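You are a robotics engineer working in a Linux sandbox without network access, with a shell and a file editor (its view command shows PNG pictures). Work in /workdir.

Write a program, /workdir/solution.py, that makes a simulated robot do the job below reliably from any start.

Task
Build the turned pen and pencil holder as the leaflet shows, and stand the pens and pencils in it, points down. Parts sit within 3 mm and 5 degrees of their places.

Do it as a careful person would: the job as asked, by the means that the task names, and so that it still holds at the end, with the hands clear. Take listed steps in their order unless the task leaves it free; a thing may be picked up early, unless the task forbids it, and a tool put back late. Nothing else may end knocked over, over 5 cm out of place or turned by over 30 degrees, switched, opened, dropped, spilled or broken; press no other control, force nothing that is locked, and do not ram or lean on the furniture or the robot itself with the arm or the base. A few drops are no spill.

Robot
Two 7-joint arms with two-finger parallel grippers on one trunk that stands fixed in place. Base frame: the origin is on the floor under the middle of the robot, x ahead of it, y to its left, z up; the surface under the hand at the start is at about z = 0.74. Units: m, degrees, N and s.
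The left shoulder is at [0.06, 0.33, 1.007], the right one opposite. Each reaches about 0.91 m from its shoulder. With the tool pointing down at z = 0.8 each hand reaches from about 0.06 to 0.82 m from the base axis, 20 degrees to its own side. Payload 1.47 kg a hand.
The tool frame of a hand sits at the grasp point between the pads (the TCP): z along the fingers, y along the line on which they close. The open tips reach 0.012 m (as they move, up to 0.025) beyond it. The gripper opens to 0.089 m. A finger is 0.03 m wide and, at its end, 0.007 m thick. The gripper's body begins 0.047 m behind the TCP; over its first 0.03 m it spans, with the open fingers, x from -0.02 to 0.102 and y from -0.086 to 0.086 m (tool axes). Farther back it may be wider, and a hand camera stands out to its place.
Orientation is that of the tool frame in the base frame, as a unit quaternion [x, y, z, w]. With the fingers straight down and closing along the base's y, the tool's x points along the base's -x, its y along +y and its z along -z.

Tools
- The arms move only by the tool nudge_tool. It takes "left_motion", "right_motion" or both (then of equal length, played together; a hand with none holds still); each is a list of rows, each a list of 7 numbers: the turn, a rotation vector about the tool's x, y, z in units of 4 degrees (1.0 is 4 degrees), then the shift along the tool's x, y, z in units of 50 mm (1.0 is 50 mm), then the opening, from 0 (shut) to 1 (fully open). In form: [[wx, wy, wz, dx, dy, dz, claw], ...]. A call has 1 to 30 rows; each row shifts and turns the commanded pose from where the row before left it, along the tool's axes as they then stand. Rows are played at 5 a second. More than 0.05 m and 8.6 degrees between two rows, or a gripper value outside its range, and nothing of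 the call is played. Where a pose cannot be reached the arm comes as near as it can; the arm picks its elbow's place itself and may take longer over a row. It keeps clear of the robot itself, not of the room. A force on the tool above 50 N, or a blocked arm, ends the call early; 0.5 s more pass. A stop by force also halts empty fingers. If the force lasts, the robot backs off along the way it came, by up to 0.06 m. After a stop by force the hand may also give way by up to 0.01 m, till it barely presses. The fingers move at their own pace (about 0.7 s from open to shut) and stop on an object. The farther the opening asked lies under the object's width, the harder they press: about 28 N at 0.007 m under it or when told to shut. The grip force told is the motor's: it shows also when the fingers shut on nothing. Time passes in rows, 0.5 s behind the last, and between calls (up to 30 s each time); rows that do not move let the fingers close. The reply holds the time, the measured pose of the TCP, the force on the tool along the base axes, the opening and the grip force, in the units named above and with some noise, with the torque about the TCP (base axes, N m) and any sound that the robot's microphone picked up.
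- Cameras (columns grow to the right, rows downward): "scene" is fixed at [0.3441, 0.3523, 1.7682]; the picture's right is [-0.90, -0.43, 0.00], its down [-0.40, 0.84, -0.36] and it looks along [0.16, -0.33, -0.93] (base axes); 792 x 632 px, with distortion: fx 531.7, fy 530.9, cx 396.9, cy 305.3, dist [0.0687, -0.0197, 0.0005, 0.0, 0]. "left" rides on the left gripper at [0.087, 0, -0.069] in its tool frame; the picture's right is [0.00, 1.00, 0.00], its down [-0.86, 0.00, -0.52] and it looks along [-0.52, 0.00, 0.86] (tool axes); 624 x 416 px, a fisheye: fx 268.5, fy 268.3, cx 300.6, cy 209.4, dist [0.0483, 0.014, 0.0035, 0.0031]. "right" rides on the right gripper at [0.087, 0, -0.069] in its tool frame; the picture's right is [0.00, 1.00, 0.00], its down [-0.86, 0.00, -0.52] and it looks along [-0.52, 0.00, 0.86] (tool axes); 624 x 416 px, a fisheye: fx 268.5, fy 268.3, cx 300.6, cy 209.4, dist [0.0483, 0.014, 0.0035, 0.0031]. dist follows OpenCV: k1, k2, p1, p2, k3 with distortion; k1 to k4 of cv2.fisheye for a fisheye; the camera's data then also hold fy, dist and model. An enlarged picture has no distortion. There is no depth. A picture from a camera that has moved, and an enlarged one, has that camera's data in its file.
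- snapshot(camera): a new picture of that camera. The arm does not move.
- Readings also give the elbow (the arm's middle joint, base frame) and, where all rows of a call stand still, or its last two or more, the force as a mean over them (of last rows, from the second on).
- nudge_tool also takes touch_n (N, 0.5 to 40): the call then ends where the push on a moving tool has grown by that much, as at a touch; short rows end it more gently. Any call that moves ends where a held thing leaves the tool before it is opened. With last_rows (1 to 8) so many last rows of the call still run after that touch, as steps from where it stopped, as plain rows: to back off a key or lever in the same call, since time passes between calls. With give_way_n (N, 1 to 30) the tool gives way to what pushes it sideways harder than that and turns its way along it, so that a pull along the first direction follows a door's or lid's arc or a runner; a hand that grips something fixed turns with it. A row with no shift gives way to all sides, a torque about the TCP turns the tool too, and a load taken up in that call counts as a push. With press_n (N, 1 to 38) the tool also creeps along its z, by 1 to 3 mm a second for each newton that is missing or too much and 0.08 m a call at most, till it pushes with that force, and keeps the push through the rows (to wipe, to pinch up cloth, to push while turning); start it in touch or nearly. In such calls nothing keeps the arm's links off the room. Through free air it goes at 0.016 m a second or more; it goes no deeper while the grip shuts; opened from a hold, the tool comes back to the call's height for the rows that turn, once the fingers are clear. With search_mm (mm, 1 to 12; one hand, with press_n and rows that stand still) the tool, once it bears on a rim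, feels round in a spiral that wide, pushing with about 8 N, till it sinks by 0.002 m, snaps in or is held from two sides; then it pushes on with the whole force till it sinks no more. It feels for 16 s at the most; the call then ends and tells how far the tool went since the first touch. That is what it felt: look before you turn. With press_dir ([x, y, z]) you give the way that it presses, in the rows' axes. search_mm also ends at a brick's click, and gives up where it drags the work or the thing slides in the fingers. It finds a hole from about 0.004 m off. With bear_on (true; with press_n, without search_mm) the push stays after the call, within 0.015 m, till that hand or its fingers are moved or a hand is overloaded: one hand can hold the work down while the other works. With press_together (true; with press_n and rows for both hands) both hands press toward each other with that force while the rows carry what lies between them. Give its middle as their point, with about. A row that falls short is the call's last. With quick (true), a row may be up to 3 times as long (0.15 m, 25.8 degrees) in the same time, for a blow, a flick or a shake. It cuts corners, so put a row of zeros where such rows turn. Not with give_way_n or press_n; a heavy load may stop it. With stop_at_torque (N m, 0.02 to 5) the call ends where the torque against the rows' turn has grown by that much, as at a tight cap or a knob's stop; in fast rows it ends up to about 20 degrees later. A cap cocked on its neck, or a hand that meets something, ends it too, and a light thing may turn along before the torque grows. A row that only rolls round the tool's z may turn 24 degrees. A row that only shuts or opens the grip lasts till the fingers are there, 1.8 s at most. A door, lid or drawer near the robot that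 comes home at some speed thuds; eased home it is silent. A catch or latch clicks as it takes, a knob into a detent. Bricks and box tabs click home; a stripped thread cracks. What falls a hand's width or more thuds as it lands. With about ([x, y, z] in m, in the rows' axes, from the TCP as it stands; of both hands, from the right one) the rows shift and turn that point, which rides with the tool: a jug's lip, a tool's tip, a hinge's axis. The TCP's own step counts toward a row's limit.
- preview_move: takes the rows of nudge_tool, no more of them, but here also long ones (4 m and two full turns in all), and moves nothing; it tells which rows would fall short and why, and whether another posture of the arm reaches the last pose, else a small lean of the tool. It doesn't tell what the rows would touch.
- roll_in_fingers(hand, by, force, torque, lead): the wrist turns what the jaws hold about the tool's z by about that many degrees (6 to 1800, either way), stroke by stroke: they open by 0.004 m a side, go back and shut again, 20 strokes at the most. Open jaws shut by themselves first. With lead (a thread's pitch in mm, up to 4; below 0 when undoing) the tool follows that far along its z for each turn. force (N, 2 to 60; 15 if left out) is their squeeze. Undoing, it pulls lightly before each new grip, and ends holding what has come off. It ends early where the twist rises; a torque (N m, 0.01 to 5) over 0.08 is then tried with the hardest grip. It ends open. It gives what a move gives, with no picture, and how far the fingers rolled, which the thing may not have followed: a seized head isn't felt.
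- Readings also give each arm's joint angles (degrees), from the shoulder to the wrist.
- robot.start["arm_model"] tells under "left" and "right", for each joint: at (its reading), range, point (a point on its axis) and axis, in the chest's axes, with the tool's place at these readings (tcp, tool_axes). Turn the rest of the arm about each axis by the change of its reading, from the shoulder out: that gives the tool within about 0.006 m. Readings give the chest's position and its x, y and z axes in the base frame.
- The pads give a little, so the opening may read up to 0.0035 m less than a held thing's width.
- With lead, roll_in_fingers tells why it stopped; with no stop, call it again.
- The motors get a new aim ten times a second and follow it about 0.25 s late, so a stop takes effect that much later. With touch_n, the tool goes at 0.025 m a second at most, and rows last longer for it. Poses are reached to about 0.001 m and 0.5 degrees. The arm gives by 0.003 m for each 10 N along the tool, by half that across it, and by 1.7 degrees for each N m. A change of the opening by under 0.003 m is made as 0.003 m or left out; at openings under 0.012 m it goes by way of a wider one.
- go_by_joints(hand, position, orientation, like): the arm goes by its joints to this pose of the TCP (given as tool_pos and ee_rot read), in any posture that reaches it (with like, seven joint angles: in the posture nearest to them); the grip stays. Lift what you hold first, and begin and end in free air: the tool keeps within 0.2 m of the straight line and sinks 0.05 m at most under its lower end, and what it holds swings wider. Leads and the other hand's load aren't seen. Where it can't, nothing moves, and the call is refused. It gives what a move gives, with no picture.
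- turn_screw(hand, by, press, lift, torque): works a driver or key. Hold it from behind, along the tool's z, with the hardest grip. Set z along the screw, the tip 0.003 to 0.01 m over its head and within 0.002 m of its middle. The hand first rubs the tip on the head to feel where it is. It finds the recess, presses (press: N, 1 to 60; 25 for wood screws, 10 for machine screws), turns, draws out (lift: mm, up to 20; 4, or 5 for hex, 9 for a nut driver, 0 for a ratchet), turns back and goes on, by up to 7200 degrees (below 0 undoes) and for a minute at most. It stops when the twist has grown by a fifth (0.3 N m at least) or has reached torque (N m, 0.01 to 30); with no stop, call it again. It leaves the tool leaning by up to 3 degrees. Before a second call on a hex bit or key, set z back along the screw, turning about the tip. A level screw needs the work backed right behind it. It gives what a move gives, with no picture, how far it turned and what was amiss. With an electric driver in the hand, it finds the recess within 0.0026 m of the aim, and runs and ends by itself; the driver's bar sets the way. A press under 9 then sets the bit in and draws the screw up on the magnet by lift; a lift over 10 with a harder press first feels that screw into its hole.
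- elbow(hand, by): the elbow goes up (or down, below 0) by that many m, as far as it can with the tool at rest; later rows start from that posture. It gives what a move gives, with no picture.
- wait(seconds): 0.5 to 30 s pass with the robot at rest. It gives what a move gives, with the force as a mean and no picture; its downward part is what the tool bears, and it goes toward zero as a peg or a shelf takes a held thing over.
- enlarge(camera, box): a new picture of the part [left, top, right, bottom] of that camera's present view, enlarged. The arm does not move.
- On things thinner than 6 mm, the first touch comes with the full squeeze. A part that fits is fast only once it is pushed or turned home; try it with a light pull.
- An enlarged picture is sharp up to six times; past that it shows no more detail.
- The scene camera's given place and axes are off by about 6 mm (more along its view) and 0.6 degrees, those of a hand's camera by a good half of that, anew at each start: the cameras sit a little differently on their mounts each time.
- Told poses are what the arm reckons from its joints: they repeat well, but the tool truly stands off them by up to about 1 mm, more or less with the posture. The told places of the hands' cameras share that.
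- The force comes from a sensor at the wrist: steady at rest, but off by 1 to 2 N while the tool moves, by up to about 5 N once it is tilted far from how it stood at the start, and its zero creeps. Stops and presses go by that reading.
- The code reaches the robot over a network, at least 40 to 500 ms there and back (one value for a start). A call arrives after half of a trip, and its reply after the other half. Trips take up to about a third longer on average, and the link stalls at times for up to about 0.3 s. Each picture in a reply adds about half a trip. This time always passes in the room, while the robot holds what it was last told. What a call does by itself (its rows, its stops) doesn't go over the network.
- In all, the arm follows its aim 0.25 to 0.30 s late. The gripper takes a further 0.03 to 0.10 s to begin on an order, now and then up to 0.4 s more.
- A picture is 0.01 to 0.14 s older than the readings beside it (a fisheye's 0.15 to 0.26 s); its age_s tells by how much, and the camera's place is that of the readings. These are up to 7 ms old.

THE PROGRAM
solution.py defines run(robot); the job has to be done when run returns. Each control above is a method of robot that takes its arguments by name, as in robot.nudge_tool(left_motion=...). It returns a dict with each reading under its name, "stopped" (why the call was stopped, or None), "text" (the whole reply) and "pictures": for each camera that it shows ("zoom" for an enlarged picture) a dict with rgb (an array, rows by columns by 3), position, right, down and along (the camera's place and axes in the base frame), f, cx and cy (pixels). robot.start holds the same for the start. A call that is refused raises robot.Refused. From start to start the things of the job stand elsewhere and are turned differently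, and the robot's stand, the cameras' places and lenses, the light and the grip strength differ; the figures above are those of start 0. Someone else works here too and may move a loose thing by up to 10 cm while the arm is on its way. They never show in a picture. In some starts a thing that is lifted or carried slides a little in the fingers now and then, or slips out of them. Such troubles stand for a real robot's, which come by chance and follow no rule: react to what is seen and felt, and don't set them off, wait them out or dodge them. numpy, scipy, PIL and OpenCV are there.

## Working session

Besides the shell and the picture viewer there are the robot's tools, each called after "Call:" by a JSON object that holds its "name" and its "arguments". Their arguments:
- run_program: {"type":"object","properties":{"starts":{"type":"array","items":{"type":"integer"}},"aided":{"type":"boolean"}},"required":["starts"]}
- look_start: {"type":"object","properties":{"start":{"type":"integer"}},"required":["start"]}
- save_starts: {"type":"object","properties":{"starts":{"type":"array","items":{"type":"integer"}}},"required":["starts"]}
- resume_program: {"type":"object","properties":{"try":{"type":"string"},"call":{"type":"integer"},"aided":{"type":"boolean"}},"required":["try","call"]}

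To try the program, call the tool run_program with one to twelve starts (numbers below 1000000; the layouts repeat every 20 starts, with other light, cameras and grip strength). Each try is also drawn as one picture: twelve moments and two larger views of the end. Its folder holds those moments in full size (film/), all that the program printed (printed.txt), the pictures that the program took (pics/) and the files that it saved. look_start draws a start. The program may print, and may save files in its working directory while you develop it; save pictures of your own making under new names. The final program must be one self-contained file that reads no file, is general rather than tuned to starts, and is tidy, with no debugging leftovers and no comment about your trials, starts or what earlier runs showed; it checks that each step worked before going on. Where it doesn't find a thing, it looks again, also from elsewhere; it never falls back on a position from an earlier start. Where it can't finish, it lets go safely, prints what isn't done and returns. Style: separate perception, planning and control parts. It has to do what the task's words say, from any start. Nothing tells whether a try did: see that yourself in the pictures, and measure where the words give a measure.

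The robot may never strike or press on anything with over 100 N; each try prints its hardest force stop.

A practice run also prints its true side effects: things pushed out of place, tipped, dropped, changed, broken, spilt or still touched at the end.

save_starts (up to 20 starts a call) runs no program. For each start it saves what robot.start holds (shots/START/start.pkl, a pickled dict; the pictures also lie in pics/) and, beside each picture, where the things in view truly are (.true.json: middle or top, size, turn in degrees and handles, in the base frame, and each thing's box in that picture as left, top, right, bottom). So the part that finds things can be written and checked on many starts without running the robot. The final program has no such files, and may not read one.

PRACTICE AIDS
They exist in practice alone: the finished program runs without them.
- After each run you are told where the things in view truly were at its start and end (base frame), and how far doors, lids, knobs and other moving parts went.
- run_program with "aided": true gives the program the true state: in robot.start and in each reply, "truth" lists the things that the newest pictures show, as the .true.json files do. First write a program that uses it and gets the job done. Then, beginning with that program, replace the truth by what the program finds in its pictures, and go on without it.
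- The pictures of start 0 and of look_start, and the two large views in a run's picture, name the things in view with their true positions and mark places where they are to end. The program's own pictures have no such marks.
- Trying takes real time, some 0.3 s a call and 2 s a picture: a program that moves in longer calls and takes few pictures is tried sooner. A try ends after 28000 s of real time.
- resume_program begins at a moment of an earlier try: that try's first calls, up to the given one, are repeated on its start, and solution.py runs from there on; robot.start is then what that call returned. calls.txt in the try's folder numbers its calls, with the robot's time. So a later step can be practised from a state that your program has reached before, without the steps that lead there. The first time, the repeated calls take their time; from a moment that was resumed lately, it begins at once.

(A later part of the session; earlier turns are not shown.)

```bash
cd /workdir && sed -n 1,290p src/30_planning.py
```

```text
# ======================================================================================================================
# Planning
# ======================================================================================================================

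HOVER = 0.05   # from this far over a station the hand looks before it goes down
SEAT, MOVE, HAND_OVER = "seat", "move", "hand over"


@dataclass(eq=False)
class Thing:
    kind: Kind
    pose: Pose
    placed: bool = False

    @property
    def middle(self):
        return self.pose(self.kind.shape.middle * MM)

    @property
    def stands(self):
        return self.pose.lean < 40


class World:
    """What is known of the things on the table."""

    def __init__(self):
        self.things, self.last_seen = [], {}
        self.current = False   # no longer, once something may have moved unseen

    def lose(self, thing, place):
        self.things.remove(thing)
        self.last_seen[thing.kind] = place

    def all(self, kind, placed=None):
        return [t for t in self.things if t.kind is kind and placed in (None, t.placed)]

    def one(self, kind, placed=None):
        return next(iter(self.all(kind, placed)), None)

    @contextmanager
    def supposing(self, things):
        """Lets plans be made as if these things were there."""
        real, self.things = self.things, things
        try:
            yield
        finally:
            self.things = real

    def missing(self):
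        return [kind for kind in (BASE, *dict.fromkeys(STEPS)) if len(self.all(kind)) < max(STEPS.count(kind), 1)]

    def undone(self):
        return [kind for step, kind in enumerate(STEPS) if STEPS[:step].count(kind) >= len(self.all(kind, placed=True))]

    def occupied(self, place):
        return any(level_distance(t.middle, place) < 0.05 for t in self.things if not t.kind.slender)

    def can_be(self, kind, pose):
        """Whether a part can rest at this pose: neither within another thing nor in mid-air."""
        points, shape = pose(kind.shape.body * MM), kind.shape
        for thing in self.things:
            local = thing.pose.inverse()(points) / MM
            shaft = np.hypot(local[:, 0], local[:, 1]) < 10 if kind.slender and thing.kind.slender else False
            if np.mean(thing.kind.shape.contains(local) | shaft) > 0.35:
                return False
        gaps = np.linalg.norm(self.spheres()[:, None, :3] - points, axis=2)
        return pose.p[2] - shape.depth(pose) < TABLE + 0.012 or gaps.min(initial=np.inf) < 0.02

    def settled(self, kind, pose):
        """This pose, or for a pen that is near the table and has nothing to rest on, the flat one under it."""
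        if not kind.slender:
            return pose
        shape, points = kind.shape, pose(kind.shape.body * MM)
        gaps = np.linalg.norm(self.spheres()[:, None, :2] - points[:, :2], axis=2)
        if points[:, 2].max() > TABLE + (0.017 if gaps.min(initial=np.inf) < 0.015 else 0.04):
            return pose
        return tipped(shape, [*points.mean(0)[:2], TABLE + shape.radius * MM], heading(-pose.R[:, 2]), 90)

    def solids(self, *without):
        return [(t.kind.shape, t.pose) for t in self.things if t not in without]

    def spheres(self, *without):
        found = [np.c_[pose(shape.spheres()[:, :3] * MM), shape.spheres()[:, 3] * MM] for shape, pose in self.solids(*without)]
        return np.concatenate([np.zeros((0, 4)), *found])

    def support(self, kind):
        """The thing that a part of this kind is set into, if it is in place."""
        below = TOP if kind.slender else BASE if kind in (FOOT, DISH) else STACK[STACK.index(kind) - 1]
        return self.one(below, placed=True)

    def seats(self, kind):
        """The free places where a part of this kind belongs, by the present pose of its support.

        The play in the joints is used to bring the stack over its foot and the top's holes into line with the base."""
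        support, base = self.support(kind), self.one(BASE)
        if support is None:
            return []
        axis = base.pose(X * BASE.shape.BIG[0] * MM)
        if kind.slender:
            ideal = upright([*axis[:2], support.pose.p[2]], support.pose.yaw - wrap(support.pose.yaw - base.pose.yaw, TOP.period))
            holes = [np.array([*centre, TOP.shape.FACE]) * MM for centre, _ in TOP.shape.holes[kind is PENCIL::2]]
            mouths = [drawn(support.pose(hole), ideal(hole), 2 * MM) for hole in holes]
            return [upright(mouth - Z * HOLDER_DEPTH * MM) for mouth in mouths
                    if all(level_distance(mouth, t.middle) > 0.015 for t in self.all(kind, placed=True))]
        along = {FOOT: BASE.shape.BIG[0], DISH: BASE.shape.SMALL[0]}.get(kind, 0)
        place = support.pose(np.array([along, 0, support.kind.shape.height]) * MM) - Z * kind.shoulder * MM
        return [upright(drawn(place, axis, 0.7 * MM) if kind in STACK else place, base.pose.yaw)]

    def nearest_seat(self, kind, pose):
        """The seat next to this pose, turned like it as far as the part's symmetry allows."""
        seat = min(self.seats(kind), key=lambda seat: level_distance(seat.p, pose.p))
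        return upright(seat.p, pose.yaw - (wrap(pose.yaw - seat.yaw, kind.period) if kind.period else 0))

    def is_seated(self, thing):
        kind, pose = thing.kind, thing.pose
        if not self.seats(kind):
            return False
        seat = self.nearest_seat(kind, pose)
        if kind.slender:
            at_mouth = pose(Z * HOLDER_DEPTH * MM)
            return level_distance(at_mouth, seat.p) < 8 * MM and abs(pose.p[2] - seat.p[2]) < 8 * MM and pose.lean < 8
        return np.linalg.norm(pose.p - seat.p) < 2.5 * MM and pose.angle_to(seat) < (3.5 if kind.period else 2.5)

    def move_assembly(self, member, pose):
        """Takes a new pose for one member of the holder; the others go along."""
        swing = wrap(pose.yaw - member.pose.yaw) if member.kind is BASE else 0
        change = upright(pose.p, swing) @ Pose(-member.pose.p)
        for thing in self.things:
            if thing.placed:
                thing.pose = change @ thing.pose
        member.pose = pose

    def free_spots(self, thing):
        """Places on the table with room for the thing and the hand, the handiest first."""
        spots = np.pad(lattice((0.40, -0.20), (0.66, 0.36), 0.025), ((0, 0), (0, 1)), constant_values=TABLE)
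        room = np.linalg.norm(spots[:, None, :2] - self.spheres(thing)[:, :2], axis=2).min(1) - thing.kind.shape.extent * MM
        order = np.argsort(np.linalg.norm(spots[:, :2] - (0.5, 0), axis=1) - 4 * np.minimum(room, 0.08))
        chosen = []
        for spot in spots[order][room[order] > 0.015]:
            if all(level_distance(spot, other) > 0.09 for other in chosen):
                chosen.append(spot)
        return chosen[:4]


class Arm:
    """An arm's kinematics, for many poses at once. Joint angles are in radians."""
    EASY_POSTURE = np.radians((0, 0, 0, 120, 0, 40, 0))
    LINK_RADIUS = 0.045

    def __init__(self, start, hand):
        model, chest = start["arm_model"][hand], Pose(start["chest position"], np.array(start["chest axes"]).T)
        self.zero, self.limits = np.radians(model["at"]), np.radians(model["range"])
        self.points, self.axes = chest(model["point"]), unit(np.array(model["axis"]) @ chest.R.T)
        self.tool = chest @ Pose(model["tcp"], Rotation.from_matrix(np.array(model["tool_axes"]).T).as_matrix())
        self.shoulder = self.points[1]

    def forward(self, angles):
        """The tools' places and orientations, and the joints' places and axes."""
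        rotation, shift, points, axes = np.tile(np.eye(3), (len(angles), 1, 1)), np.zeros((len(angles), 3)), [], []
        for point, axis, angle in zip(self.points, self.axes, (angles - self.zero).T):
            points.append(rotation @ point + shift)
            axes.append(rotation @ axis)
            rotation = rotation @ Rotation.from_rotvec(angle[:, None] * axis).as_matrix()
            shift = points[-1] - rotation @ point
        return rotation @ self.tool.p + shift, rotation @ self.tool.R, np.stack(points, 1), np.stack(axes, 1)

    def tools(self, angles):
        return [Pose(place, rotation) for place, rotation in zip(*self.forward(angles)[:2])]

    def links(self, angles):
        """Points along the wrist and the forearm, which bends out to one side of the wrist."""
        place, rotation, joints, axes = self.forward(angles)
        wrist, aside = joints[:, 4], 0.075 * axes[:, 5]
        back = axes[:, 4] * np.sign(((joints[:, 3] - wrist) * axes[:, 4]).sum(1, keepdims=True))
        corners = [place - 0.25 * rotation[:, :, 2], wrist, wrist + aside, wrist + aside + 0.05 * back, wrist + 0.17 * back,
                   wrist + 0.33 * back]
        return np.concatenate([np.linspace(a, b, 4, endpoint=False, axis=1) for a, b in zip(corners, corners[1:])], 1)

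    def easy_postures(self, places, turns):
        """Postures that face these places, with the last joint rolled to suit the orientations."""
        angles = np.tile(self.EASY_POSTURE, (len(places), 1))
        angles[:, 0] = np.arctan2(*(places - self.shoulder).T[1::-1])
        _, rotation, _, axes = self.forward(angles)
        rest = rotation.transpose(0, 2, 1) @ turns
        roll = np.arctan2(rest[:, 1, 0] - rest[:, 0, 1], rest[:, 0, 0] + rest[:, 1, 1])
        angles[:, 6] = roll * np.sign((axes[:, 6] * rotation[:, :, 2]).sum(1))
        return angles

    def solve(self, tools, near=None):
        """Joint angles for these tool poses near the given or the easy postures, and whether each pose is met."""
        places, turns = np.array([t.p for t in tools]), np.array([t.R for t in tools])
        angles = near = self.easy_postures(places, turns) if near is None else near
        for step in range(40):
            place, rotation, points, axes = self.forward(angles)
            error = np.hstack([places - place, 0.25 * Rotation.from_matrix(turns @ rotation.transpose(0, 2, 1)).as_rotvec()])
            rates = np.concatenate([np.cross(axes, place[:, None] - points), 0.25 * axes], 2)
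            inverse = rates @ np.linalg.inv(rates.transpose(0, 2, 1) @ rates + 2e-4 * np.eye(6))
            relax = (near - angles) * [0, 0, 0.3, 0, 0.1, 0, 0] * (step < 28)
            change = relax + np.einsum("nij,nj->ni", inverse, error - np.einsum("nij,ni->nj", rates, relax))
            angles = np.clip(angles + change / np.maximum(1, np.abs(change).max(1, keepdims=True) / 0.3), *self.limits.T)
        return angles, np.linalg.norm(error, axis=1) < MM

    def strain(self, tools):
        """For each tool pose a cost that grows toward the arm's limits and singular postures, and the links' points."""
        angles, met = self.solve(tools)
        margin = np.degrees(np.minimum(angles - self.limits[:, 0], self.limits[:, 1] - angles).min(1))
        elbow, wrist = np.degrees(angles[:, 3]), np.degrees(np.abs(angles[:, 5]))
        cost = (np.maximum(0, 25 - margin) / 10) ** 2 + (np.maximum(0, np.abs(elbow - 88) - 47) / 12) ** 2 + np.maximum(0, 15 - wrist) / 5
        return np.where(met & (margin > 4), cost, np.inf), self.links(angles)


# ---- Grips -----------------------------------------------------------------------------------------------------------

@dataclass
class Grip:
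    """A way to hold a part: its pose in the tool frame, its width between the pads (mm) and how awkward that is."""
    pose: Pose
    width: float
    cost: float = 0.0

    @property
    def opening(self):
        """Of the fingers on their way down to the part."""
        return min(self.width + (12 if self.width < 12 else 18), Gripper.FULL_OPENING)

    @property
    def release(self):
        """The opening at which the fingers let go of it."""
        return min(self.width + (6 if self.width < 12 else 10), Gripper.FULL_OPENING)


def leaning_tool(azimuth, tilt):
    """The orientation of a tool that points down and leans its tip toward the azimuth, its camera on that side."""
    return turn(Z, azimuth) @ turn(Y, -tilt) @ np.diag([1.0, -1.0, -1.0])


def pinch(part, width, height, tilt, cost):
    """The grip on a part at this pose in which the tilted pads pinch the z axis from this height (mm) up."""
    orientation, side, slope = leaning_tool(0, tilt), np.copysign(1, tilt), np.radians(abs(tilt))
    short_of_axis = min(Gripper.HALF_PAD * np.cos(slope), 3 / max(np.tan(slope), 0.01))
    corner = orientation @ [-side * Gripper.HALF_PAD, 0, Gripper.tip_at(width)]
    tool = Pose((np.array([-side * short_of_axis, 0, height]) - corner) * MM, orientation)
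    return Grip(tool.inverse() @ part, width, cost)


def centred(pose):
    """The pose in the tool frame that a part at this one takes when the pads close on it."""
    return Pose(pose.p * (1, 0, 1), pose.R).aimed(unit(pose.R[:, 2] * (1, 0, 1)))


def standing_grips(kind, least_tilt=5):
    tilts = range(10, 36, 5) if kind.slender else range(-20 if kind is DISH else least_tilt, 60, 5)
    yaws = np.arange(0, kind.period, 12) if kind.period else (0,)
    return [pinch(upright((0, 0, 0), yaw), kind.width, kind.grip_height, tilt, ((tilt - 20) / 15) ** 2) for tilt in tilts for yaw in yaws]


def lying_grips(kind, places, tilts, height=2):
    """Grips on a lying pen at these distances (mm) from its point, the camera toward either end."""
    def lying(place, yaw):
        return upright((0, 0, 0), yaw) @ Pose(np.array([place, 0, kind.shape.radius]) * MM, turn(Y, -90))

    return [pinch(lying(place, yaw), kind.width, height, tilt, (tilt / 20) ** 2 + ((place - places[0]) / 25) ** 2 + yaw / 90)
            for place in places for tilt in tilts for yaw in (0, 180)]


def ways_to_move(thing):
    """Pairs of grips and of the lean at which they set the thing down so that it is easier to take, the best first.

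    A part that is upside down is turned far enough to fall upright; where there is no room for that, it is only shifted."""
    kind, shape = thing.kind, thing.kind.shape
    if kind.slender and thing.stands:
        return [(lying_grips(kind, (kind.girth - 8,), (35, 45, 55), height=-3), 90)]
    if kind.slender:
        return [(lying_grips(kind, (75, 25, 50, 105, 130), (-20, 0, 20, 40)), 90)]
    if thing.stands:
        return [(standing_grips(kind, least_tilt=-25), 0)]
    if thing.pose.lean < 130:
        on_edge = Pose(X * kind.girth * MM, turn(Y, -90))
        grips = [pinch(on_edge, 2 * shape.radius, -7, tilt, 0) for tilt in range(30, 61, 5)]
        return [(grips + standing_grips(kind) * (thing.pose.lean < 75), 0)]
    inverted, height = Pose(Z * shape.height * MM, turn(Y, 180)), max(shape.height - kind.girth - 9, 2)
    return [([pinch(inverted, 2 * shape.radius, height, tilt, 0) for tilt in tilts], lean)
            for tilts, lean in [(range(30, 61, 5), 75), (range(-25, 30, 5), 180)]]


def attitudes(kind, pose):
    """The poses in which a part looks as it does at this one."""
```

```bash
cd /workdir && sed -n 291,540p src/30_planning.py
```

```text
    return [pose @ upright((0, 0, 0), yaw) for yaw in np.arange(0, 360, kind.period or 10)]


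def resting_poses(kind, spot, lean):
    """Poses at this lean on the table, or just over it, at this spot."""
    azimuths = range(-30, 31, 10) if kind.slender else range(0, 360, 10)
    poses = [tipped(kind.shape, spot, azimuth, lean) for azimuth in azimuths]
    return [pose.shifted(Z * (TABLE + kind.shape.depth(pose) - pose.p[2] + lift * MM)) for lift in (0, 4, 8) for pose in poses]


# ---- Stations and routes ---------------------------------------------------------------------------------------------

def clearance(tool, gripper, spheres, load=None):
    """The gap (mm) between the hand, with its load given as (shape, pose in the tool frame), and the obstacles."""
    near = spheres[np.linalg.norm(spheres[:, :3] - tool(-0.06 * Z), axis=1) < 0.27]
    points, radii = tool.inverse()(near[:, :3]) / MM, near[:, 3] / MM
    gaps = gripper.distance(points)
    if load is not None:
        shape, grip = load
        local = grip.inverse()(points * MM) / MM - shape.height / 2 * Z
        outside = np.stack([np.hypot(local[:, 0], local[:, 1]) - shape.radius, np.abs(local[:, 2]) - shape.height / 2], 1)
        gaps = np.minimum(gaps, np.linalg.norm(np.maximum(outside, 0), axis=1) + np.minimum(outside.max(1), 0))
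    heights = (tool(gripper.corners * MM)[..., 2].min(1) - TABLE) / MM
    return min((gaps - radii).min(initial=np.inf), heights[2:].min(), np.inf if heights[:2].min() > 0 else 0)


def link_clearance(links, spheres):
    """The gap (mm) between the arm's links and the obstacles, or whatever else may lie on the table."""
    tall = spheres[spheres[:, 2] > links[:, 2].min() - 0.09]
    gaps = np.linalg.norm(links[:, None] - tall[:, :3], axis=2) - tall[:, 3]
    return (gaps.min(initial=links[:, 2].min() - TABLE - 0.045) - Arm.LINK_RADIUS) / MM


@dataclass
class Station:
    """A tool pose at which a part is taken or set down, reached from above."""
    tool: Pose
    cost: float


@dataclass
class Plan:
    cost: float
    thing: Thing
    hand: str
    grip: Grip
    station: Station
    purpose: str   # SEAT, MOVE or HAND_OVER
    targets: list = ()


class Planner:
    CARRY_GAP = 15.0
    LOWEST_CARRY = 0.055   # clears any loose part on the table, also one that has been moved meanwhile
    MEETING_POINT, DRAW_BACK = (0.48, 0.0), 0.1   # of the hands, when one passes a pen to the other
    DETOUR_COST = 7.0

    def __init__(self, start, world):
        self.arms, self.world = {hand: Arm(start, hand) for hand in HANDS}, world
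        self.failed = []   # plans that went wrong

    def dislike(self, hand, tool):
        """The cost of trying again what has gone wrong before."""
        return sum(6 * np.exp(-(np.linalg.norm(tool.p - plan.station.tool.p) / 0.03) ** 2 - (tool.angle_to(plan.station.tool) / 20) ** 2)
                   for plan in self.failed if plan.hand == hand)

    def stations(self, hand, thing, grips, poses, rise, opening, beside=()):
        """For each grip, the best station with the thing at one of these poses; None if there is none.

        The arm must also reach the pose rise higher. Contact with the things listed in beside is expected."""
        arm, options, best = self.arms[hand], [], [None] * len(grips)
        lowest = min(pose.p[2] for pose in poses)
        for (index, grip), pose in itertools.product(enumerate(grips), poses):
            tool = pose @ grip.pose.inverse()
            swing = np.radians(heading(np.cross(Z, tool.R[:, 1])) - heading(pose.p - arm.shoulder))
            if tool.lean > 80 and abs(tool.R[2, 1]) < 0.5:
                options.append((index, tool, 3.5 * (1 - np.cos(swing)) + (tool.R[2, 1] / 0.15) ** 2 + (pose.p[2] - lowest) / 0.008))
        if not options:
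            return best
        low, links = arm.strain([tool for _, tool, _ in options])
        high, _ = arm.strain([tool.shifted(Z * rise) for _, tool, _ in options])
        spheres, gripper = self.world.spheres(thing, *beside), Gripper(opening)
        for k in np.argsort(np.maximum(low, high) + [option[2] for option in options]):
            index, tool, cost = options[k]
            cost += max(low[k], high[k])
            if not np.isfinite(cost) or (best[index] and best[index].cost <= cost):
                continue
            gap = min(clearance(tool.shifted(Z * up), gripper, spheres) for up in (0, 0.02, 0.05))
            link_gap = link_clearance(links[k], spheres)
            cost += (max(0, 9 - gap) / 3.5) ** 2 + (max(0, 30 - link_gap) / 12) ** 2
            if gap > 1.5 and link_gap > 10 and (best[index] is None or cost < best[index].cost):
                best[index] = Station(tool, cost)
        return best

    def rise(self, thing, pose):
        """How far a thing at this pose must be lifted to be clear of all that stands round it."""
        shape, spheres = thing.kind.shape, self.world.spheres(thing)
        reach = shape.radius if pose.lean < 40 else shape.extent
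        close = np.linalg.norm(spheres[:, :2] - pose(shape.middle * MM)[:2], axis=1) < (reach + 25) * MM
        return (spheres[close, 2] + spheres[close, 3]).max(initial=TABLE) + self.CARRY_GAP * MM - pose.p[2] + shape.depth(pose)

    def settings(self, hand, thing, grips, targets):
        """For each grip, the best station for setting the thing down at one of the targets."""
        beside = [self.world.support(thing.kind)] if thing.kind in STACK[1:] else []
        rise = max(self.rise(thing, targets[0]) + 0.01, HOVER)
        return self.stations(hand, thing, grips, targets, rise, grips[0].release, beside)

    def seat_targets(self, kind):
        """The poses at which a part may be let go on its seat. Pens may be left to slide the last bit."""
        lifts = (2, 11, 20, 29) if kind.slender else (0,)
        return [pose.shifted(Z * lift * MM) for lift in lifts for seat in self.world.seats(kind) for pose in attitudes(kind, seat)]

    def takings(self, hand, thing, grips):
        """The grips with which this hand can take the thing, as (cost, grip, station)."""
        kind, shoulder = thing.kind, self.arms[hand].shoulder
        if level_distance(thing.middle, shoulder) > 0.97:
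            return []
        on_holder = kind in STACK[1:] and thing.pose.p[2] > TABLE + 0.03 and self.world.support(kind)
        rise = max(self.rise(thing, thing.pose), self.LOWEST_CARRY + 0.015)
        stations = self.stations(hand, thing, grips, attitudes(kind, thing.pose), rise, grips[0].opening, [on_holder])
        across = max(0, -np.sign(shoulder[1]) * thing.middle[1] - 0.1) / 0.1
        return [(grip.cost + station.cost + across ** 2 + self.dislike(hand, station.tool), grip, station)
                for grip, station in zip(grips, stations) if station]

    def transfer(self, thing, grips, choices, purpose, hands=HANDS):
        """The best plan for taking the thing to the first of these lists of targets that allows one, or None."""
        takings = {hand: self.takings(hand, thing, grips) for hand in hands}
        for targets in choices:
            plans = []
            for hand in filter(takings.get, hands):
                settings = self.settings(hand, thing, [grip for _, grip, _ in takings[hand]], targets)
                plans += [Plan(cost + setting.cost, thing, hand, grip, station, purpose, targets)
                          for (cost, grip, station), setting in zip(takings[hand], settings) if setting]
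            if plans:
                return min(plans, key=lambda plan: plan.cost)
        return None

    def direct(self, thing, hands=HANDS):
        """A plan for taking a standing thing to its seat, or None."""
        if not thing.stands:
            return None
        return self.transfer(thing, standing_grips(thing.kind), [self.seat_targets(thing.kind)], SEAT, hands)

    def detour(self, thing):
        """A plan for moving the thing to a handy place on the table, or None."""
        spots = self.world.free_spots(thing)
        plans = (self.transfer(thing, grips, [resting_poses(thing.kind, spot, lean) for spot in spots], MOVE)
                 for grips, lean in ways_to_move(thing))
        return next(filter(None, plans), None)

    def offering(self, hand, thing, grip):
        """The tool pose at which this hand holds a pen upright from its own side, clear of all other things; or None."""
        arm, spheres, gripper = self.arms[hand], self.world.spheres(thing), Gripper(grip.release)
        swing = -95 * np.sign(arm.shoulder[1]) - heading(grip.pose.R[2])
        for height in np.arange(0.12, 0.36, 0.04):
            tool = upright((*self.MEETING_POINT, TABLE + height), swing) @ grip.pose.inverse()
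            tools = [tool @ Pose(-Z * back) for back in np.linspace(0, self.DRAW_BACK, 3)]
            strain, links = arm.strain(tools)
            gaps = [clearance(tool, gripper, spheres, (thing.kind.shape, grip.pose)) for tool in tools]
            if strain.max() < 5 and min(*gaps, *(link_clearance(points, spheres) for points in links)) > 30:
                return tool
        return None

    def take_over(self, thing, giver, tool):
        """A plan for the other hand to take a pen from the giver's, which is at this pose, to its seat; or None."""
        with self.world.supposing(self.world.things + [Thing(HAND, tool)]):
            return self.direct(thing, [other_hand(giver)])

    def hand_over(self, thing):
        """A plan for picking up a fallen pen and holding it upright for the other hand, or None."""
        grips = lying_grips(thing.kind, (50, 30, 75), (-20, 0, 20, 40))
        plans = [Plan(cost, thing, hand, grip, station, HAND_OVER) for hand in HANDS for cost, grip, station in self.takings(hand, thing, grips)]
        for plan in sorted(plans, key=lambda plan: plan.cost):
            tool = self.offering(plan.hand, thing, plan.grip)
            if tool:
                held = Thing(thing.kind, tool @ plan.grip.pose)
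                with self.world.supposing([held if t is thing else t for t in self.world.things]):
                    if self.take_over(held, plan.hand, tool):
                        return plan
        return None

    def plan(self, thing):
        """The next move that brings the thing toward its seat, or None."""
        if thing.kind.slender and not thing.stands:
            return self.hand_over(thing) or self.detour(thing)
        direct = self.direct(thing)
        if direct and (direct.cost < self.DETOUR_COST or thing.kind.slender):
            return direct
        detour = self.detour(thing)
        if not (direct and detour):
            return direct or detour
        moved = Thing(thing.kind, detour.targets[0])
        with self.world.supposing([moved if t is thing else t for t in self.world.things]):
            onward = self.direct(moved)
        return detour if onward and detour.cost + onward.cost + 3 < direct.cost else direct

    def make_way(self, thing):
        """A plan for laying aside one of the loose parts that keep the arm from the thing; None if that doesn't help."""
        others = [t for t in self.world.things if t.kind in STEPS and not t.placed and t is not thing]
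        others.sort(key=lambda other: level_distance(other.middle, thing.middle) - other.middle[2])
        for count in range(1, min(len(others), 6) + 1):
            with self.world.supposing([t for t in self.world.things if t not in others[:count]]):
                helps = self.plan(thing)
            if helps:
                return next(filter(None, map(self.detour, reversed(others[:count]))), None)
        return None

    def clear_heights(self, poses, links, opening, thing, grip):
        """Heights for the tool along these poses that rise only once, and only as far as the things on the way demand."""
        spheres, gripper = self.world.spheres(thing), Gripper(opening)
        load, gap = ((thing.kind.shape, grip.pose), self.CARRY_GAP) if thing else (None, 2 * self.CARRY_GAP)
        heights = []
        for pose, points, z in zip(poses, links, np.linspace(poses[0].p[2], poses[-1].p[2], len(poses))):
            points, pose = points - pose.p, Pose([*pose.p[:2], z], pose.R)
            lowest = pose(gripper.corners * MM)[..., 2].min()
            if thing:
                lowest = min(lowest, (pose @ grip.pose).p[2] - thing.kind.shape.depth(pose @ grip.pose))
            pose = pose.shifted(Z * max(TABLE + self.LOWEST_CARRY - lowest, 0))
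            while (clearance(pose, gripper, spheres, load) < gap or link_clearance(points + pose.p, spheres) < 25) and pose.p[2] < 1.3:
                pose = pose.shifted(Z * 0.006)
            heights.append(pose.p[2])
        heights = np.minimum(np.maximum.accumulate(heights), np.maximum.accumulate(heights[::-1])[::-1])
        return [heights[max(k - 1, 0):k + 2].max() for k in range(len(poses))]

    def route(self, hand, posture, goal, opening, thing=None, grip=None):
        """Legs, as (tool pose, posture), that lead from the present posture to the goal over the things on the way."""
        arm = self.arms[hand]
        final = arm.solve([goal])[0][0]
        sweep = np.linspace(posture, final, int(np.abs(final - posture).max() / np.radians(2)) + 2)
        poses = arm.tools(sweep)
        heights = self.clear_heights(poses, arm.links(sweep), opening, thing, grip)
        raised = [Pose([*pose.p[:2], z], pose.R) for pose, z in zip(poses, heights)]
        up, down = ([a.toward(b, share) for share in np.linspace(0, 1, 8)] for a, b in [(poses[0], raised[0]), (raised[-1], goal)])
        postures = arm.solve(up + raised + down, np.concatenate([[posture] * 8, sweep, [final] * 8]))[0]
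        ends, longest = [0], np.radians(12 if thing else 25)
        for k in range(2, len(postures)):
            between, chord = postures[ends[-1]:k] - postures[ends[-1]], postures[k] - postures[ends[-1]]
            bend = np.linalg.norm(between - np.outer(between @ unit(chord), unit(chord)), axis=1).max()
            if bend > np.radians(0.6 if thing else 1.5) or np.abs(chord).max() > longest:
                ends.append(k - 1)
        tools = arm.tools(postures)
        return [(tools[k], postures[k]) for k in ends[1:]] + [(goal, postures[-1])]
```

```bash
cd /workdir && sed -n 1,300p src/40_control.py
```

```text
# ======================================================================================================================
# Control
# ======================================================================================================================

class Setback(Exception):
    """A step went otherwise than planned; it can be begun anew after a fresh look."""


class Rig:
    """The robot's arms and hand cameras."""

    def __init__(self, robot):
        self.robot, self.state = robot, robot.start
        pictures = robot.start["pictures"]
        self.mounts = {hand: self.tool(hand).inverse() @ camera_pose(pictures[hand]) for hand in HANDS}
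        self.lenses = {hand: Lens(pictures[hand]) for hand in HANDS}
        self.aims = {hand: self.tool(hand) for hand in HANDS}
        self.asked_opening = {hand: self.opening(hand) for hand in HANDS}

    def call(self, control, **arguments):
        try:
            reply = getattr(self.robot, control)(**arguments)
        except self.robot.Refused as refusal:
            raise Setback(f"{control} was refused: {refusal}") from None
        self.state = {**self.state, **reply}
        return reply

    def tool(self, hand):
        return Pose(self.state[f"{hand}_tool_pos"], Rotation.from_quat(self.state[f"{hand}_ee_rot"]).as_matrix())

    def eye(self, hand):
        return self.tool(hand) @ self.mounts[hand]

    def posture(self, hand):
        return np.radians(self.state[f"{hand}_joint angles"])

    def opening(self, hand):
        return self.state[f"{hand}_grip_width"] / MM

    def holds(self, hand):
        return self.opening(hand) > self.asked_opening[hand] + 2.5

    def force(self, hand):
        return np.array(self.state[f"{hand}_contact_force"], float)

    def row(self, hand, start=None, end=None):
        step = Pose() if start is None else start.inverse() @ end
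        twist = Rotation.from_matrix(step.R).as_rotvec(degrees=True)
        claw = np.clip(self.asked_opening[hand] / Gripper.FULL_OPENING, 0, 1)
        return [float(value) for value in (*twist / 4, *step.p / 0.05, claw)]

    def arrived(self, hand, goal, reply):
        tool = self.tool(hand)
        there = not reply["stopped"] and np.linalg.norm(tool.p - goal.p) < 10 * MM and tool.angle_to(goal) < 3
        self.aims[hand] = goal if there else tool
        return there

    def follow(self, hand, poses, stride=10.0, in_touch=False, **options):
        """Leads the tool straight through the poses, at most stride mm in a row. False if it was stopped or fell short."""
        path = [self.aims[hand]]
        for pose in poses:
            last = path[-1]
            count = int(np.ceil(max(np.linalg.norm(pose.p - last.p) / (stride * MM), last.angle_to(pose) / 4) - 0.01))
            path += [last.toward(pose, share) for share in np.linspace(0, 1, count + 1)[1:]]
        for first in range(0, len(path) - 1, 28):
            part = path[first:first + 29]
            rows = [self.row(hand, a, b) for a, b in zip(part, part[1:])] + [self.row(hand)] * 2
            if not self.arrived(hand, part[-1], self.call("nudge_tool", **{f"{hand}_motion": rows}, **options)):
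                return False
        if not (in_touch or options):
            self.aims[hand] = self.aims[hand].toward(self.tool(hand), 0.4)
        return True

    def shift(self, hand, way, stride=10.0, **options):
        return self.follow(hand, [self.aims[hand].shifted(way)], stride, **options)

    def swing(self, hand, legs):
        """Goes by the joints through these (tool pose, posture) pairs. False if it was stopped."""
        for goal, posture in legs:
            reply = self.call("go_by_joints", hand=hand, position=goal.p.tolist(), like=np.degrees(posture).tolist(),
                              orientation=Rotation.from_matrix(goal.R).as_quat().tolist())
            if not self.arrived(hand, goal, reply):
                if reply["stopped"] or not self.arrived(hand, goal, self.call("wait", seconds=0.5)):
                    return False
        self.call("wait", seconds=0.5)
        return True

    def set_opening(self, hand, opening):
        self.asked_opening[hand] = opening
        self.call("nudge_tool", **{f"{hand}_motion": [self.row(hand)] * 3})

    def view(self, hand, picture, blockers):
        return View(picture, self.eye(hand), [(Gripper(self.opening(hand)), self.tool(hand)), *blockers])

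    def wide_view(self, hand):
        return self.view(hand, self.call("snapshot", camera=hand)["pictures"][hand], ())

    def close_picture(self, hand, points):
        """An enlarged picture that holds these points, as far as the camera sees them."""
        lens = self.lenses[hand]
        pixels = np.clip(lens.project(self.eye(hand).inverse()(points)), 0, lens.size)
        middle, half = (pixels.min(0) + pixels.max(0)) / 2, max(np.ptp(pixels, axis=0).max() / 2, 45)
        middle = np.clip(middle, 20, lens.size - 20)
        box = np.r_[np.maximum(middle - half, 0), np.minimum(middle + half, lens.size)]
        return self.call("enlarge", camera=hand, box=[int(v) for v in box])["pictures"]["zoom"]

    def close_view(self, hand, shape, pose, margin, blockers=()):
        """An enlarged view of a solid with a margin (mm) round it."""
        points = [pose(circle(shape.radius + margin, z, count=12)[0] * MM) for z in (-margin / 2, shape.height + margin / 2)]
        return self.view(hand, self.close_picture(hand, np.concatenate(points)), blockers)


class Scout:
    """Finds the things with the hand cameras, from wherever the hands are, and keeps the world up to date."""
    SEEN, SURE = 0.35, 0.48   # qualities of a fit

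    def __init__(self, rig, world):
        self.rig, self.world = rig, world

    def calibrate(self, hand):
        """Finds out from its own fingers how the camera sits on the hand."""
        rig, shots = self.rig, []
        for opening in (22, 54, Gripper.FULL_OPENING):
            rig.set_opening(hand, opening)
            outline = Gripper(opening).silhouette()[0]
            around = rig.tool(hand)(np.concatenate([outline + 0.01 * side * axis for axis in (X, Y) for side in (1, -1)]))
            shots.append((rig.close_picture(hand, around), rig.opening(hand)))
        fit = calibrate_mount(rig.mounts[hand], shots)
        if fit.quality > 0.2:
            rig.mounts[hand] = fit.pose

    def sight(self, hand, shape, pose):
        """From 0 to 1, how good a sight this hand's camera has of a solid."""
        points = pose(np.concatenate([circle(shape.radius, z, count=12)[0] for z in (shape.height / 2, shape.height)]) * MM)
        eye, lens = self.rig.eye(hand), self.rig.lenses[hand]
        pixels = lens.project(eye.inverse()(points))
        seen = ((pixels > 0) & (pixels < lens.size * [1, 0.88])).all(1)
        for solid, place in [(Gripper(self.rig.opening(hand)), self.rig.tool(hand)), *self.world.solids()]:
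            seen &= ~solid.hides(place, points, eye.p) | (level_distance(place.p, pose.p) < 0.02)
        return seen.mean() * unit(eye.p - pose.p)[2]

    def cameras_for(self, shape, pose):
        """The hands whose cameras see a solid, the best first."""
        sights = {hand: self.sight(hand, shape, pose) for hand in HANDS}
        return [hand for hand in sorted(HANDS, key=sights.get, reverse=True) if sights[hand] >= 0.5 * max(sights.values())]

    def close_view(self, shape, pose, hand=None):
        return self.rig.close_view(hand or self.cameras_for(shape, pose)[0], shape, pose, 20, self.world.solids())

    def find_leaflet(self, table):
        pose = table.search(standing_pattern(LEAFLET), range(-30, 31, 3), near=((0.9, 0), 400))[0][1]
        self.world.things.append(Thing(LEAFLET, locate(table.views, LEAFLET.shape, pose, (8, 15, 0), (0, 0, 2)).pose))

    def find_holder(self, table):
        """Finds the base again, with all that has been built on it."""
        base = self.world.one(BASE)
        for _, pose in table.search(standing_pattern(BASE), range(0, 180, 10), count=3, near=(base.pose.p, 150)):
            pose = upright(pose.p, base.pose.yaw + wrap(pose.yaw - base.pose.yaw, 180))
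            view = self.close_view(BASE.shape, pose)
            view.blockers[1:] = [(t.kind.shape, pose @ base.pose.inverse() @ t.pose) for t in self.world.things if t.placed and t is not base]
            fit = locate([view], BASE.shape, pose, (10, 10, 1.5), (0, 0, 9))
            if fit.quality > self.SEEN:
                return self.world.move_assembly(base, fit.pose)

    def find_racked(self, table):
        """Finds the rack and the pens that stand in it."""
        world, rack = self.world, self.world.one(RACK)
        places = [(score, kind, pose.shifted(Z * RACK.shape.FLOOR * MM)) for kind in (PEN, PENCIL)
                  for score, pose in table.search(standing_pattern(kind), count=6, apart=25)]
        places.sort(key=lambda place: -place[0])
        pose = table.search(standing_pattern(RACK), range(0, 180, 4), near=((rack.pose if rack else places[0][2]).p, 150))[0][1]
        world.things = [t for t in world.things if t is not rack]
        rack = Thing(RACK, locate(table.views, RACK.shape, pose, (8, 8, 0), (0, 0, 3)).pose)
        world.things.append(rack)
        for score, kind, pose in places:
            in_row = (np.abs(rack.pose.inverse()(pose.p)[:2]) < (0.125, 0.015)).all()
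            taken = any(level_distance(pose.p, t.middle) < 0.025 for t in world.things if t.kind.slender)
            if in_row and not taken and score > 0.3 and kind in world.missing():
                views = (self.close_view(kind.shape, pose, hand) for hand in self.cameras_for(kind.shape, pose))
                if score > 0.7 or any(refine([view], kind, pose, 7).quality > self.SURE for view in views):
                    world.things.append(Thing(kind, pose))

    def find_standing(self, table):
        """Finds the missing parts that stand upright on the table."""
        world, close_views, found = self.world, [], []
        for kind in (kind for kind in world.missing() if not kind.slender):
            places = table.search(standing_pattern(kind), range(0, 180, 10) if kind is BASE else (0,), count=5, apart=50)
            places = [(score, pose) for score, pose in places if not world.occupied(pose.p)]
            for score, pose in places:
                if score < max(0.3, 0.7 * places[0][0]):
                    break
                view = next((v for p, r, v in close_views if level_distance(p, pose.p) < 0.015 and r >= kind.shape.radius), None)
                if view is None:
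                    view = self.close_view(kind.shape, pose)
                    close_views.append((pose.p, kind.shape.radius, view))
                fit = recognise([view], kind, pose, kind in world.last_seen)
                found.append((fit.quality + 0.3 * score, kind, fit))
        for _, kind, fit in sorted(found, key=lambda entry: -entry[0]):
            if fit.quality > (self.SEEN if kind is BASE else self.SURE) and not world.one(kind) and not world.occupied(fit.pose.p):
                world.things.append(Thing(kind, fit.pose, placed=kind is BASE))

    def admit(self, table, kind, poses, least_quality):
        """Takes a part into the world if a close look shows it at about one of these poses."""
        world, found = self.world, []
        for hand in self.cameras_for(kind.shape, poses[0]):
            view = self.close_view(kind.shape, poses[0], hand)
            fit = recognise_fallen([view], kind, [world.settled(kind, pose) for pose in poses])
            colour = table.support(kind, fit.pose, world.solids())
            if fit.quality > least_quality and colour > (0.3 if kind.slender else 0.1) and world.can_be(kind, fit.pose):
                found.append((fit.quality + 0.5 * colour, fit.pose))
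        if found:
            pose = max(found, key=lambda entry: entry[0])[1]
            thing = Thing(kind, pose.shifted(Z * max(TABLE + kind.shape.depth(pose) - pose.p[2], 0)))
            thing.placed = world.is_seated(thing)
            world.things.append(thing)
        return bool(found)

    def find_fallen(self, table):
        """Finds the missing parts however they lie, also on their seats."""
        world = self.world
        for kind in dict.fromkeys(STEPS):
            rejected = []
            while kind in world.missing() and len(rejected) < 3:
                score, poses = table.search_fallen(kind, world.things + rejected, world.last_seen.get(kind, 0.6 * X))
                if score < 0.12:
                    break
                if not self.admit(table, kind, poses, np.clip(0.9 - score, self.SEEN, self.SURE)):
                    rejected.append(Thing(kind, poses[0]))
            for seat in world.seats(kind):
                if kind in world.missing():
                    self.admit(table, kind, [seat], self.SURE)

    def take_stock(self, views):
        """Looks for all that is missing from the world."""
        table, world = TableMap(views), self.world
        if not world.one(LEAFLET):
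            self.find_leaflet(table)
        if world.one(BASE):
            self.find_holder(table)
        self.find_racked(table)
        self.find_standing(table)
        self.find_fallen(table)

    def look_at(self, hand, thing, shift):
        """The thing's pose in a new enlarged picture, where it is within shift mm of its known one."""
        view = self.rig.close_view(hand, thing.kind.shape, thing.pose, shift + 4, self.world.solids(thing))
        fit = refine([view], thing.kind, thing.pose, shift)
        if fit.quality < self.SEEN:
            raise Setback(f"the {thing.kind.name} isn't where it was expected")
        return fit.pose

    def look_at_holder(self, hand, member):
        """Corrects the holder's place, and that of one member within it. A member that is amiss counts as lost."""
        world, base = self.world, self.world.one(BASE)
        try:
            pose = self.look_at(hand, member, 8)
            if pose.lean > 3:
                raise Setback(f"the {member.kind.name} sits askew")
        except Setback:
            if member is not base:
                world.lose(member, member.middle)
            raise
        world.move_assembly(member, pose)
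        if member is not base:
            with suppress(Setback):
                world.move_assembly(base, self.look_at(hand, base, 4))
            member.pose = pose

    def look_at_load(self, hand, thing, grip):
        """Corrects the grip by what the camera shows between the fingers."""
        tool = self.rig.tool(hand)
        level = upright(tool.p, heading(tool.R[:, 1]) - 90)
        view = self.rig.close_view(hand, thing.kind.shape, tool @ grip.pose, 12)
        view.change_frame(level)
        hand_pose = level.inverse() @ tool
        fit = fit_load(view, thing.kind, hand_pose @ grip.pose, hand_pose(Z * 0.01))
        if fit.quality < self.SEEN:
            raise Setback(f"the {thing.kind.name} doesn't sit well in the fingers")
        grip.pose, thing.pose = hand_pose.inverse() @ fit.pose, level @ fit.pose


@dataclass
class Load:
    """What a hand holds, how, and where it was taken from."""
    thing: Thing
    grip: Grip
    origin: Pose


class Job:
    """Does the steps of the leaflet in their order. After a setback it frees the hands, looks round and goes on."""
    LOOKOUTS = (0.42, 0.47, 0), (0.50, 0.20, -10)   # x, y and azimuth of the left hand; the right one mirrors it
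    FURTHER_LOOKOUTS = (0.36, 0.25, -20), (0.60, 0.32, 10), (0.68, 0.22, -10), (0.52, 0.52, 25), (0.58, 0.18, 0)
    LOOKOUT_HEIGHT, LOOKOUT_TILT = 1.10, 30
    MOST_ATTEMPTS, MOST_MOVES = 10, 90   # for one part, and in all

    def __init__(self, robot):
        self.rig, self.world = Rig(robot), World()
```

```bash
cd /workdir && sed -n 301,600p src/40_control.py
```

```text
        self.scout, self.planner = Scout(self.rig, self.world), Planner(robot.start, self.world)
        self.further_lookouts = itertools.cycle(self.FURTHER_LOOKOUTS)
        self.loads, self.attempts = {}, Counter()

    # ---- Getting about -----------------------------------------------------------------------------------------------

    def lookout(self, hand, x, y, azimuth):
        side = 1 if hand == "left" else -1
        return Pose((x, side * y, self.LOOKOUT_HEIGHT), leaning_tool(side * azimuth, self.LOOKOUT_TILT))

    def check_load(self, hand):
        if hand in self.loads and not self.rig.holds(hand):
            raise Setback(f"the {self.loads[hand].thing.kind.name} has slipped out of the fingers")

    def expect(self, hand, arrived, where):
        self.check_load(hand)
        if not arrived:
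            raise Setback(f"the {hand} hand was held up {where}")

    def travel(self, hand, goal):
        rig, load = self.rig, self.loads.get(hand)
        if np.linalg.norm(rig.tool(hand).p - goal.p) > 3 * MM or rig.tool(hand).angle_to(goal) > 2:
            carried = (load.thing, load.grip) if load else ()
            self.expect(hand, rig.swing(hand, self.planner.route(hand, rig.posture(hand), goal, rig.opening(hand), *carried)), "on its way")

    def park(self, hand):
        self.travel(hand, self.lookout(hand, *self.LOOKOUTS[0]))

    def prepare(self):
        """Brings the arms into their working posture and calibrates the cameras."""
        for hand in HANDS:
            home = self.lookout(hand, *self.LOOKOUTS[0])
            self.expect(hand, self.rig.swing(hand, [(home, self.planner.arms[hand].solve([home])[0][0])]), "on its way")
        for hand in HANDS:
            self.scout.calibrate(hand)

    def survey(self):
        """Finds all loose things anew, from further places if some are missing."""
        views = []
        for spots in self.LOOKOUTS, itertools.islice(self.further_lookouts, 2):
            for spot in spots:
                for hand in HANDS:
                    self.travel(hand, self.lookout(hand, *spot))
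                views += [self.rig.wide_view(hand) for hand in HANDS]
            self.world.things = [t for t in self.world.things if t.placed or t.kind in (RACK, LEAFLET)]
            self.scout.take_stock(views)
            if not self.world.missing():
                break
        self.world.current = True

    # ---- Taking ------------------------------------------------------------------------------------------------------

    def reach_for(self, plan):
        """Brings the open fingers round the thing, steered by two looks at it."""
        rig, hand, thing = self.rig, plan.hand, plan.thing
        thing.pose = plan.station.tool @ plan.grip.pose
        rig.set_opening(hand, plan.grip.opening)
        self.travel(hand, plan.station.tool.shifted(Z * HOVER))
        thing.pose = self.scout.look_at(hand, thing, 10)
        goal = thing.pose @ plan.grip.pose.inverse()
        between_pads = unit(Z - goal.R[2, 1] * goal.R[:, 1])
        rig.follow(hand, [goal.shifted(between_pads * HOVER * 0.8)])
        if not rig.follow(hand, [goal], 5, touch_n=6) and np.linalg.norm(rig.tool(hand).p - goal.p) > 4 * MM:
            raise Setback(f"the fingers met something beside the {thing.kind.name}")
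        thing.pose = self.scout.look_at(hand, thing, 3)
        if thing.kind.slender and not thing.stands:
            rig.shift(hand, -Z * 5 * MM, 1, touch_n=3)
            rig.follow(hand, [rig.tool(hand).shifted(Z * 0.5 * MM)], in_touch=True)

    def grasp(self, plan):
        rig, hand, thing = self.rig, plan.hand, plan.thing
        self.reach_for(plan)
        rig.set_opening(hand, max(plan.grip.width - 9, 0))
        if abs(rig.opening(hand) - plan.grip.width) > 3:
            raise Setback(f"the fingers missed the {thing.kind.name}")
        held = centred(rig.tool(hand).inverse() @ thing.pose)
        self.loads[hand] = Load(thing, replace(plan.grip, pose=held), thing.pose)

    def take(self, plan):
        self.park(other_hand(plan.hand))
        self.grasp(plan)
        rise = max(self.planner.rise(plan.thing, plan.thing.pose), 0.02)
        self.expect(plan.hand, self.rig.shift(plan.hand, Z * rise), "when lifting")

    def release(self, hand):
        load = self.loads.pop(hand)
        load.thing.pose = self.rig.tool(hand) @ load.grip.pose
        self.rig.set_opening(hand, load.grip.release)

    def station_for(self, hand, targets):
        load = self.loads[hand]
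        station = self.planner.settings(hand, load.thing, [load.grip], targets)[0]
        if station is None:
            raise Setback(f"the {load.thing.kind.name} can't be set down as it is held")
        return station

    def hand_over(self, giver):
        """Holds a pen upright and lets the other hand take it by its top; returns that hand."""
        rig, world, load = self.rig, self.world, self.loads[giver]
        self.scout.look_at_load(giver, load.thing, load.grip)
        offering = self.planner.offering(giver, load.thing, load.grip)
        if offering is None:
            raise Setback(f"the {load.thing.kind.name} can't be held up")
        self.travel(giver, offering)
        load.thing.pose = rig.tool(giver) @ load.grip.pose
        plan = self.planner.take_over(load.thing, giver, rig.tool(giver))
        if plan is None:
            raise Setback(f"the other hand can't take the {load.thing.kind.name}")
        with world.supposing(world.things + [Thing(HAND, rig.tool(giver))]):
            self.grasp(plan)
        self.release(giver)
        self.expect(giver, rig.shift(giver, -Planner.DRAW_BACK * rig.tool(giver).R[:, 2], 20), "when drawing back")
        self.park(giver)
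        return plan.hand

    # ---- Setting down ------------------------------------------------------------------------------------------------

    def lower(self, hand, goal, stride):
        """Lowers the load to the goal by at most stride mm at a time, and gives way to what pushes it aside.

        False if it sticks on the way."""
        rig, idle = self.rig, self.rig.force(hand)
        for _ in range(40):
            push, off = rig.force(hand) - idle, rig.tool(hand).p - goal.p
            if off[2] < 0.7 * MM or push[2] > (1.5 if off[2] < 2 * MM else 7):
                break
            aside = 0.35 * MM * push if np.hypot(*push[:2]) > 1.2 else -0.6 * off
            step = min(off[2], (2.5 if push[2] > 1 else stride) * MM)
            self.expect(hand, rig.shift(hand, aside * (1, 1, 0) - Z * step, 5, in_touch=True), "when lowering")
        if (rig.force(hand) - idle)[2] > 1.5:
            rig.follow(hand, [rig.tool(hand)], in_touch=True)
        return rig.tool(hand).p[2] - goal.p[2] < 2 * MM

    def set_down(self, hand, targets):
        """Puts the load down at one of these poses away from the holder."""
        rig, thing = self.rig, self.loads[hand].thing
        goal = self.station_for(hand, targets).tool
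        above = goal.shifted(Z * max(self.planner.rise(thing, goal @ self.loads[hand].grip.pose), HOVER))
        self.travel(hand, above)
        if rig.follow(hand, [goal.shifted(Z * 0.006)], 5, touch_n=4):
            self.lower(hand, goal.shifted(-Z * 0.004), 2)
        elif rig.tool(hand).p[2] > goal.p[2] + 0.02:
            rig.follow(hand, [above])
            raise Setback(f"the {thing.kind.name} met something on its way down")
        self.check_load(hand)
        self.release(hand)
        rig.shift(hand, Z * HOVER)

    def stand_off(self, hand, goal):
        """A pose short of the goal from which the camera sees the support past the load."""
        load = self.loads[hand]
        tool = goal.shifted(Z * self.planner.rise(load.thing, goal @ load.grip.pose)
                            + np.cross(goal.R[:, 1], Z) * (load.thing.kind.shape.radius + 35) * MM)
        gripper, spheres = Gripper(load.grip.width), self.world.spheres(load.thing)
        while clearance(tool, gripper, spheres, (load.thing.kind.shape, load.grip.pose)) < Planner.CARRY_GAP:
            tool = tool.shifted(Z * 0.01)
        return tool

    def fit_in(self, hand):
        """Sets the load on its seat, and checks that it sits there."""
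        rig, world, load = self.rig, self.world, self.loads[hand]
        thing, grip, kind = load.thing, load.grip, load.thing.kind
        self.scout.look_at_load(hand, thing, grip)
        station, support = self.station_for(hand, self.planner.seat_targets(kind)), world.support(kind)
        target = station.tool @ grip.pose
        lift = Z * (target.p[2] - world.nearest_seat(kind, target).p[2])
        self.travel(hand, self.stand_off(hand, station.tool))
        self.scout.look_at_load(hand, thing, grip)
        self.scout.look_at_holder(hand, support)
        seat = world.nearest_seat(kind, target)
        target = seat.shifted(lift)
        mouth = support.pose.p[2] + (TOP.shape.FACE if kind.slender else support.kind.shape.height) * MM
        entry, goal = Z * (mouth - target.p[2]), target @ grip.pose.inverse()
        over = Pose([*goal.p[:2], rig.aims[hand].p[2]], goal.R)
        self.expect(hand, rig.follow(hand, [over, goal.shifted(entry + Z * 0.008)], 15), "over the holder")
        self.scout.look_at_load(hand, thing, grip)
        goal = target @ grip.pose.inverse()
        self.expect(hand, rig.follow(hand, [goal.shifted(entry + Z * 0.003)]), "over the holder")
        stages = [(goal.shifted(entry - Z * 0.02), 5), (goal, 15)] if kind.slender else [(goal, 3)]
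        if not all(self.lower(hand, *stage) for stage in stages):
            rig.follow(hand, [over])
            raise Setback(f"the {kind.name} doesn't go home")
        self.check_load(hand)
        self.release(hand)
        rig.shift(hand, Z * HOVER)
        thing.pose = seat
        thing.pose = self.scout.look_at(hand, thing, 3)
        if not world.is_seated(thing):
            raise Setback(f"the {kind.name} doesn't sit right")
        thing.placed = True

    # ---- The job -----------------------------------------------------------------------------------------------------

    def advance(self, kind):
        """Makes one move toward getting a part of this kind seated."""
        loose = sorted(self.world.all(kind, placed=False), key=lambda t: (not t.stands, t.pose.p[0]))
        if not loose:
            raise Setback(f"the {kind.name} can't be found")
        plan = next(filter(None, map(self.planner.plan, loose)), None) or self.planner.make_way(loose[0])
        if plan is None:
            raise Setback(f"the {kind.name} can't be reached")
        self.planner.failed.append(plan)
        self.take(plan)
        if plan.purpose == MOVE:
            self.set_down(plan.hand, plan.targets)
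            self.world.current = False
        else:
            self.fit_in(self.hand_over(plan.hand) if plan.purpose == HAND_OVER else plan.hand)
            self.attempts[kind] = 0
        self.planner.failed.pop()

    def put_back(self, hand):
        """Sets the load down where it came from or on a free spot; failing that, right below the hand."""
        rig, load = self.rig, self.loads[hand]
        choices = [resting_poses(load.thing.kind, spot, lean) for _, lean in ways_to_move(load.thing)
                   for spot in self.world.free_spots(load.thing)]
        if load.origin.lean < 8 and load.origin.p[2] < TABLE + 0.012:
            choices.insert(0, attitudes(load.thing.kind, load.origin))
        for targets in choices:
            with suppress(Setback):
                self.park(other_hand(hand))
                return self.set_down(hand, targets)
            if not rig.holds(hand):
                return None
        rig.shift(hand, Z * (TABLE - rig.tool(hand).p[2]), 5, touch_n=4)
        return self.release(hand)

    def free_hands(self):
        """Gets both hands empty and away from the things."""
        rig = self.rig
        if len(self.loads) == 2 and all(map(rig.holds, HANDS)):
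            self.release(next(iter(self.loads)))
        for hand in sorted(HANDS, key=lambda hand: hand in self.loads and rig.holds(hand)):
            if hand in self.loads and rig.holds(hand):
                self.put_back(hand)
            if hand in self.loads:
                self.world.lose(self.loads.pop(hand).thing, rig.tool(hand).p)
            if rig.holds(hand):
                rig.set_opening(hand, min(rig.opening(hand) + 8, Gripper.FULL_OPENING))
            rig.shift(hand, Z * np.clip(self.LOOKOUT_HEIGHT - rig.tool(hand).p[2], 0, HOVER))

    @contextmanager
    def recovering(self):
        """Catches a setback, or a computation that fails on what the pictures show, and frees the hands."""
        try:
            yield
        except (Setback, ValueError, cv2.error) as setback:
            print(f"Setback: {setback}.")
            self.world.current = False
            with suppress(Setback):
                self.free_hands()

    def next_kind(self):
        """The first part that is still to be seated, has its support in place and hasn't been given up; or None."""
        world = self.world
        if not world.current:
            self.survey()
        if not world.one(BASE) and self.attempts[BASE] < self.MOST_ATTEMPTS:
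            return BASE
        return next((k for k in world.undone() if world.support(k) and self.attempts[k] < self.MOST_ATTEMPTS), None)

    def build(self):
        with self.recovering():
            self.prepare()
        for _ in range(self.MOST_MOVES):
            with self.recovering():
                kind = self.next_kind()
                if kind is None:
                    break
                self.attempts[kind] += 1
                self.advance(kind)
        for hand in HANDS:
            with self.recovering():
                self.park(hand)
        undone = ", ".join(kind.name for kind in self.world.undone())
        print(f"Not in place: {undone}." if undone else "The holder is built and the pens and pencils stand in it.")


def run(robot):
    Job(robot).build()
```

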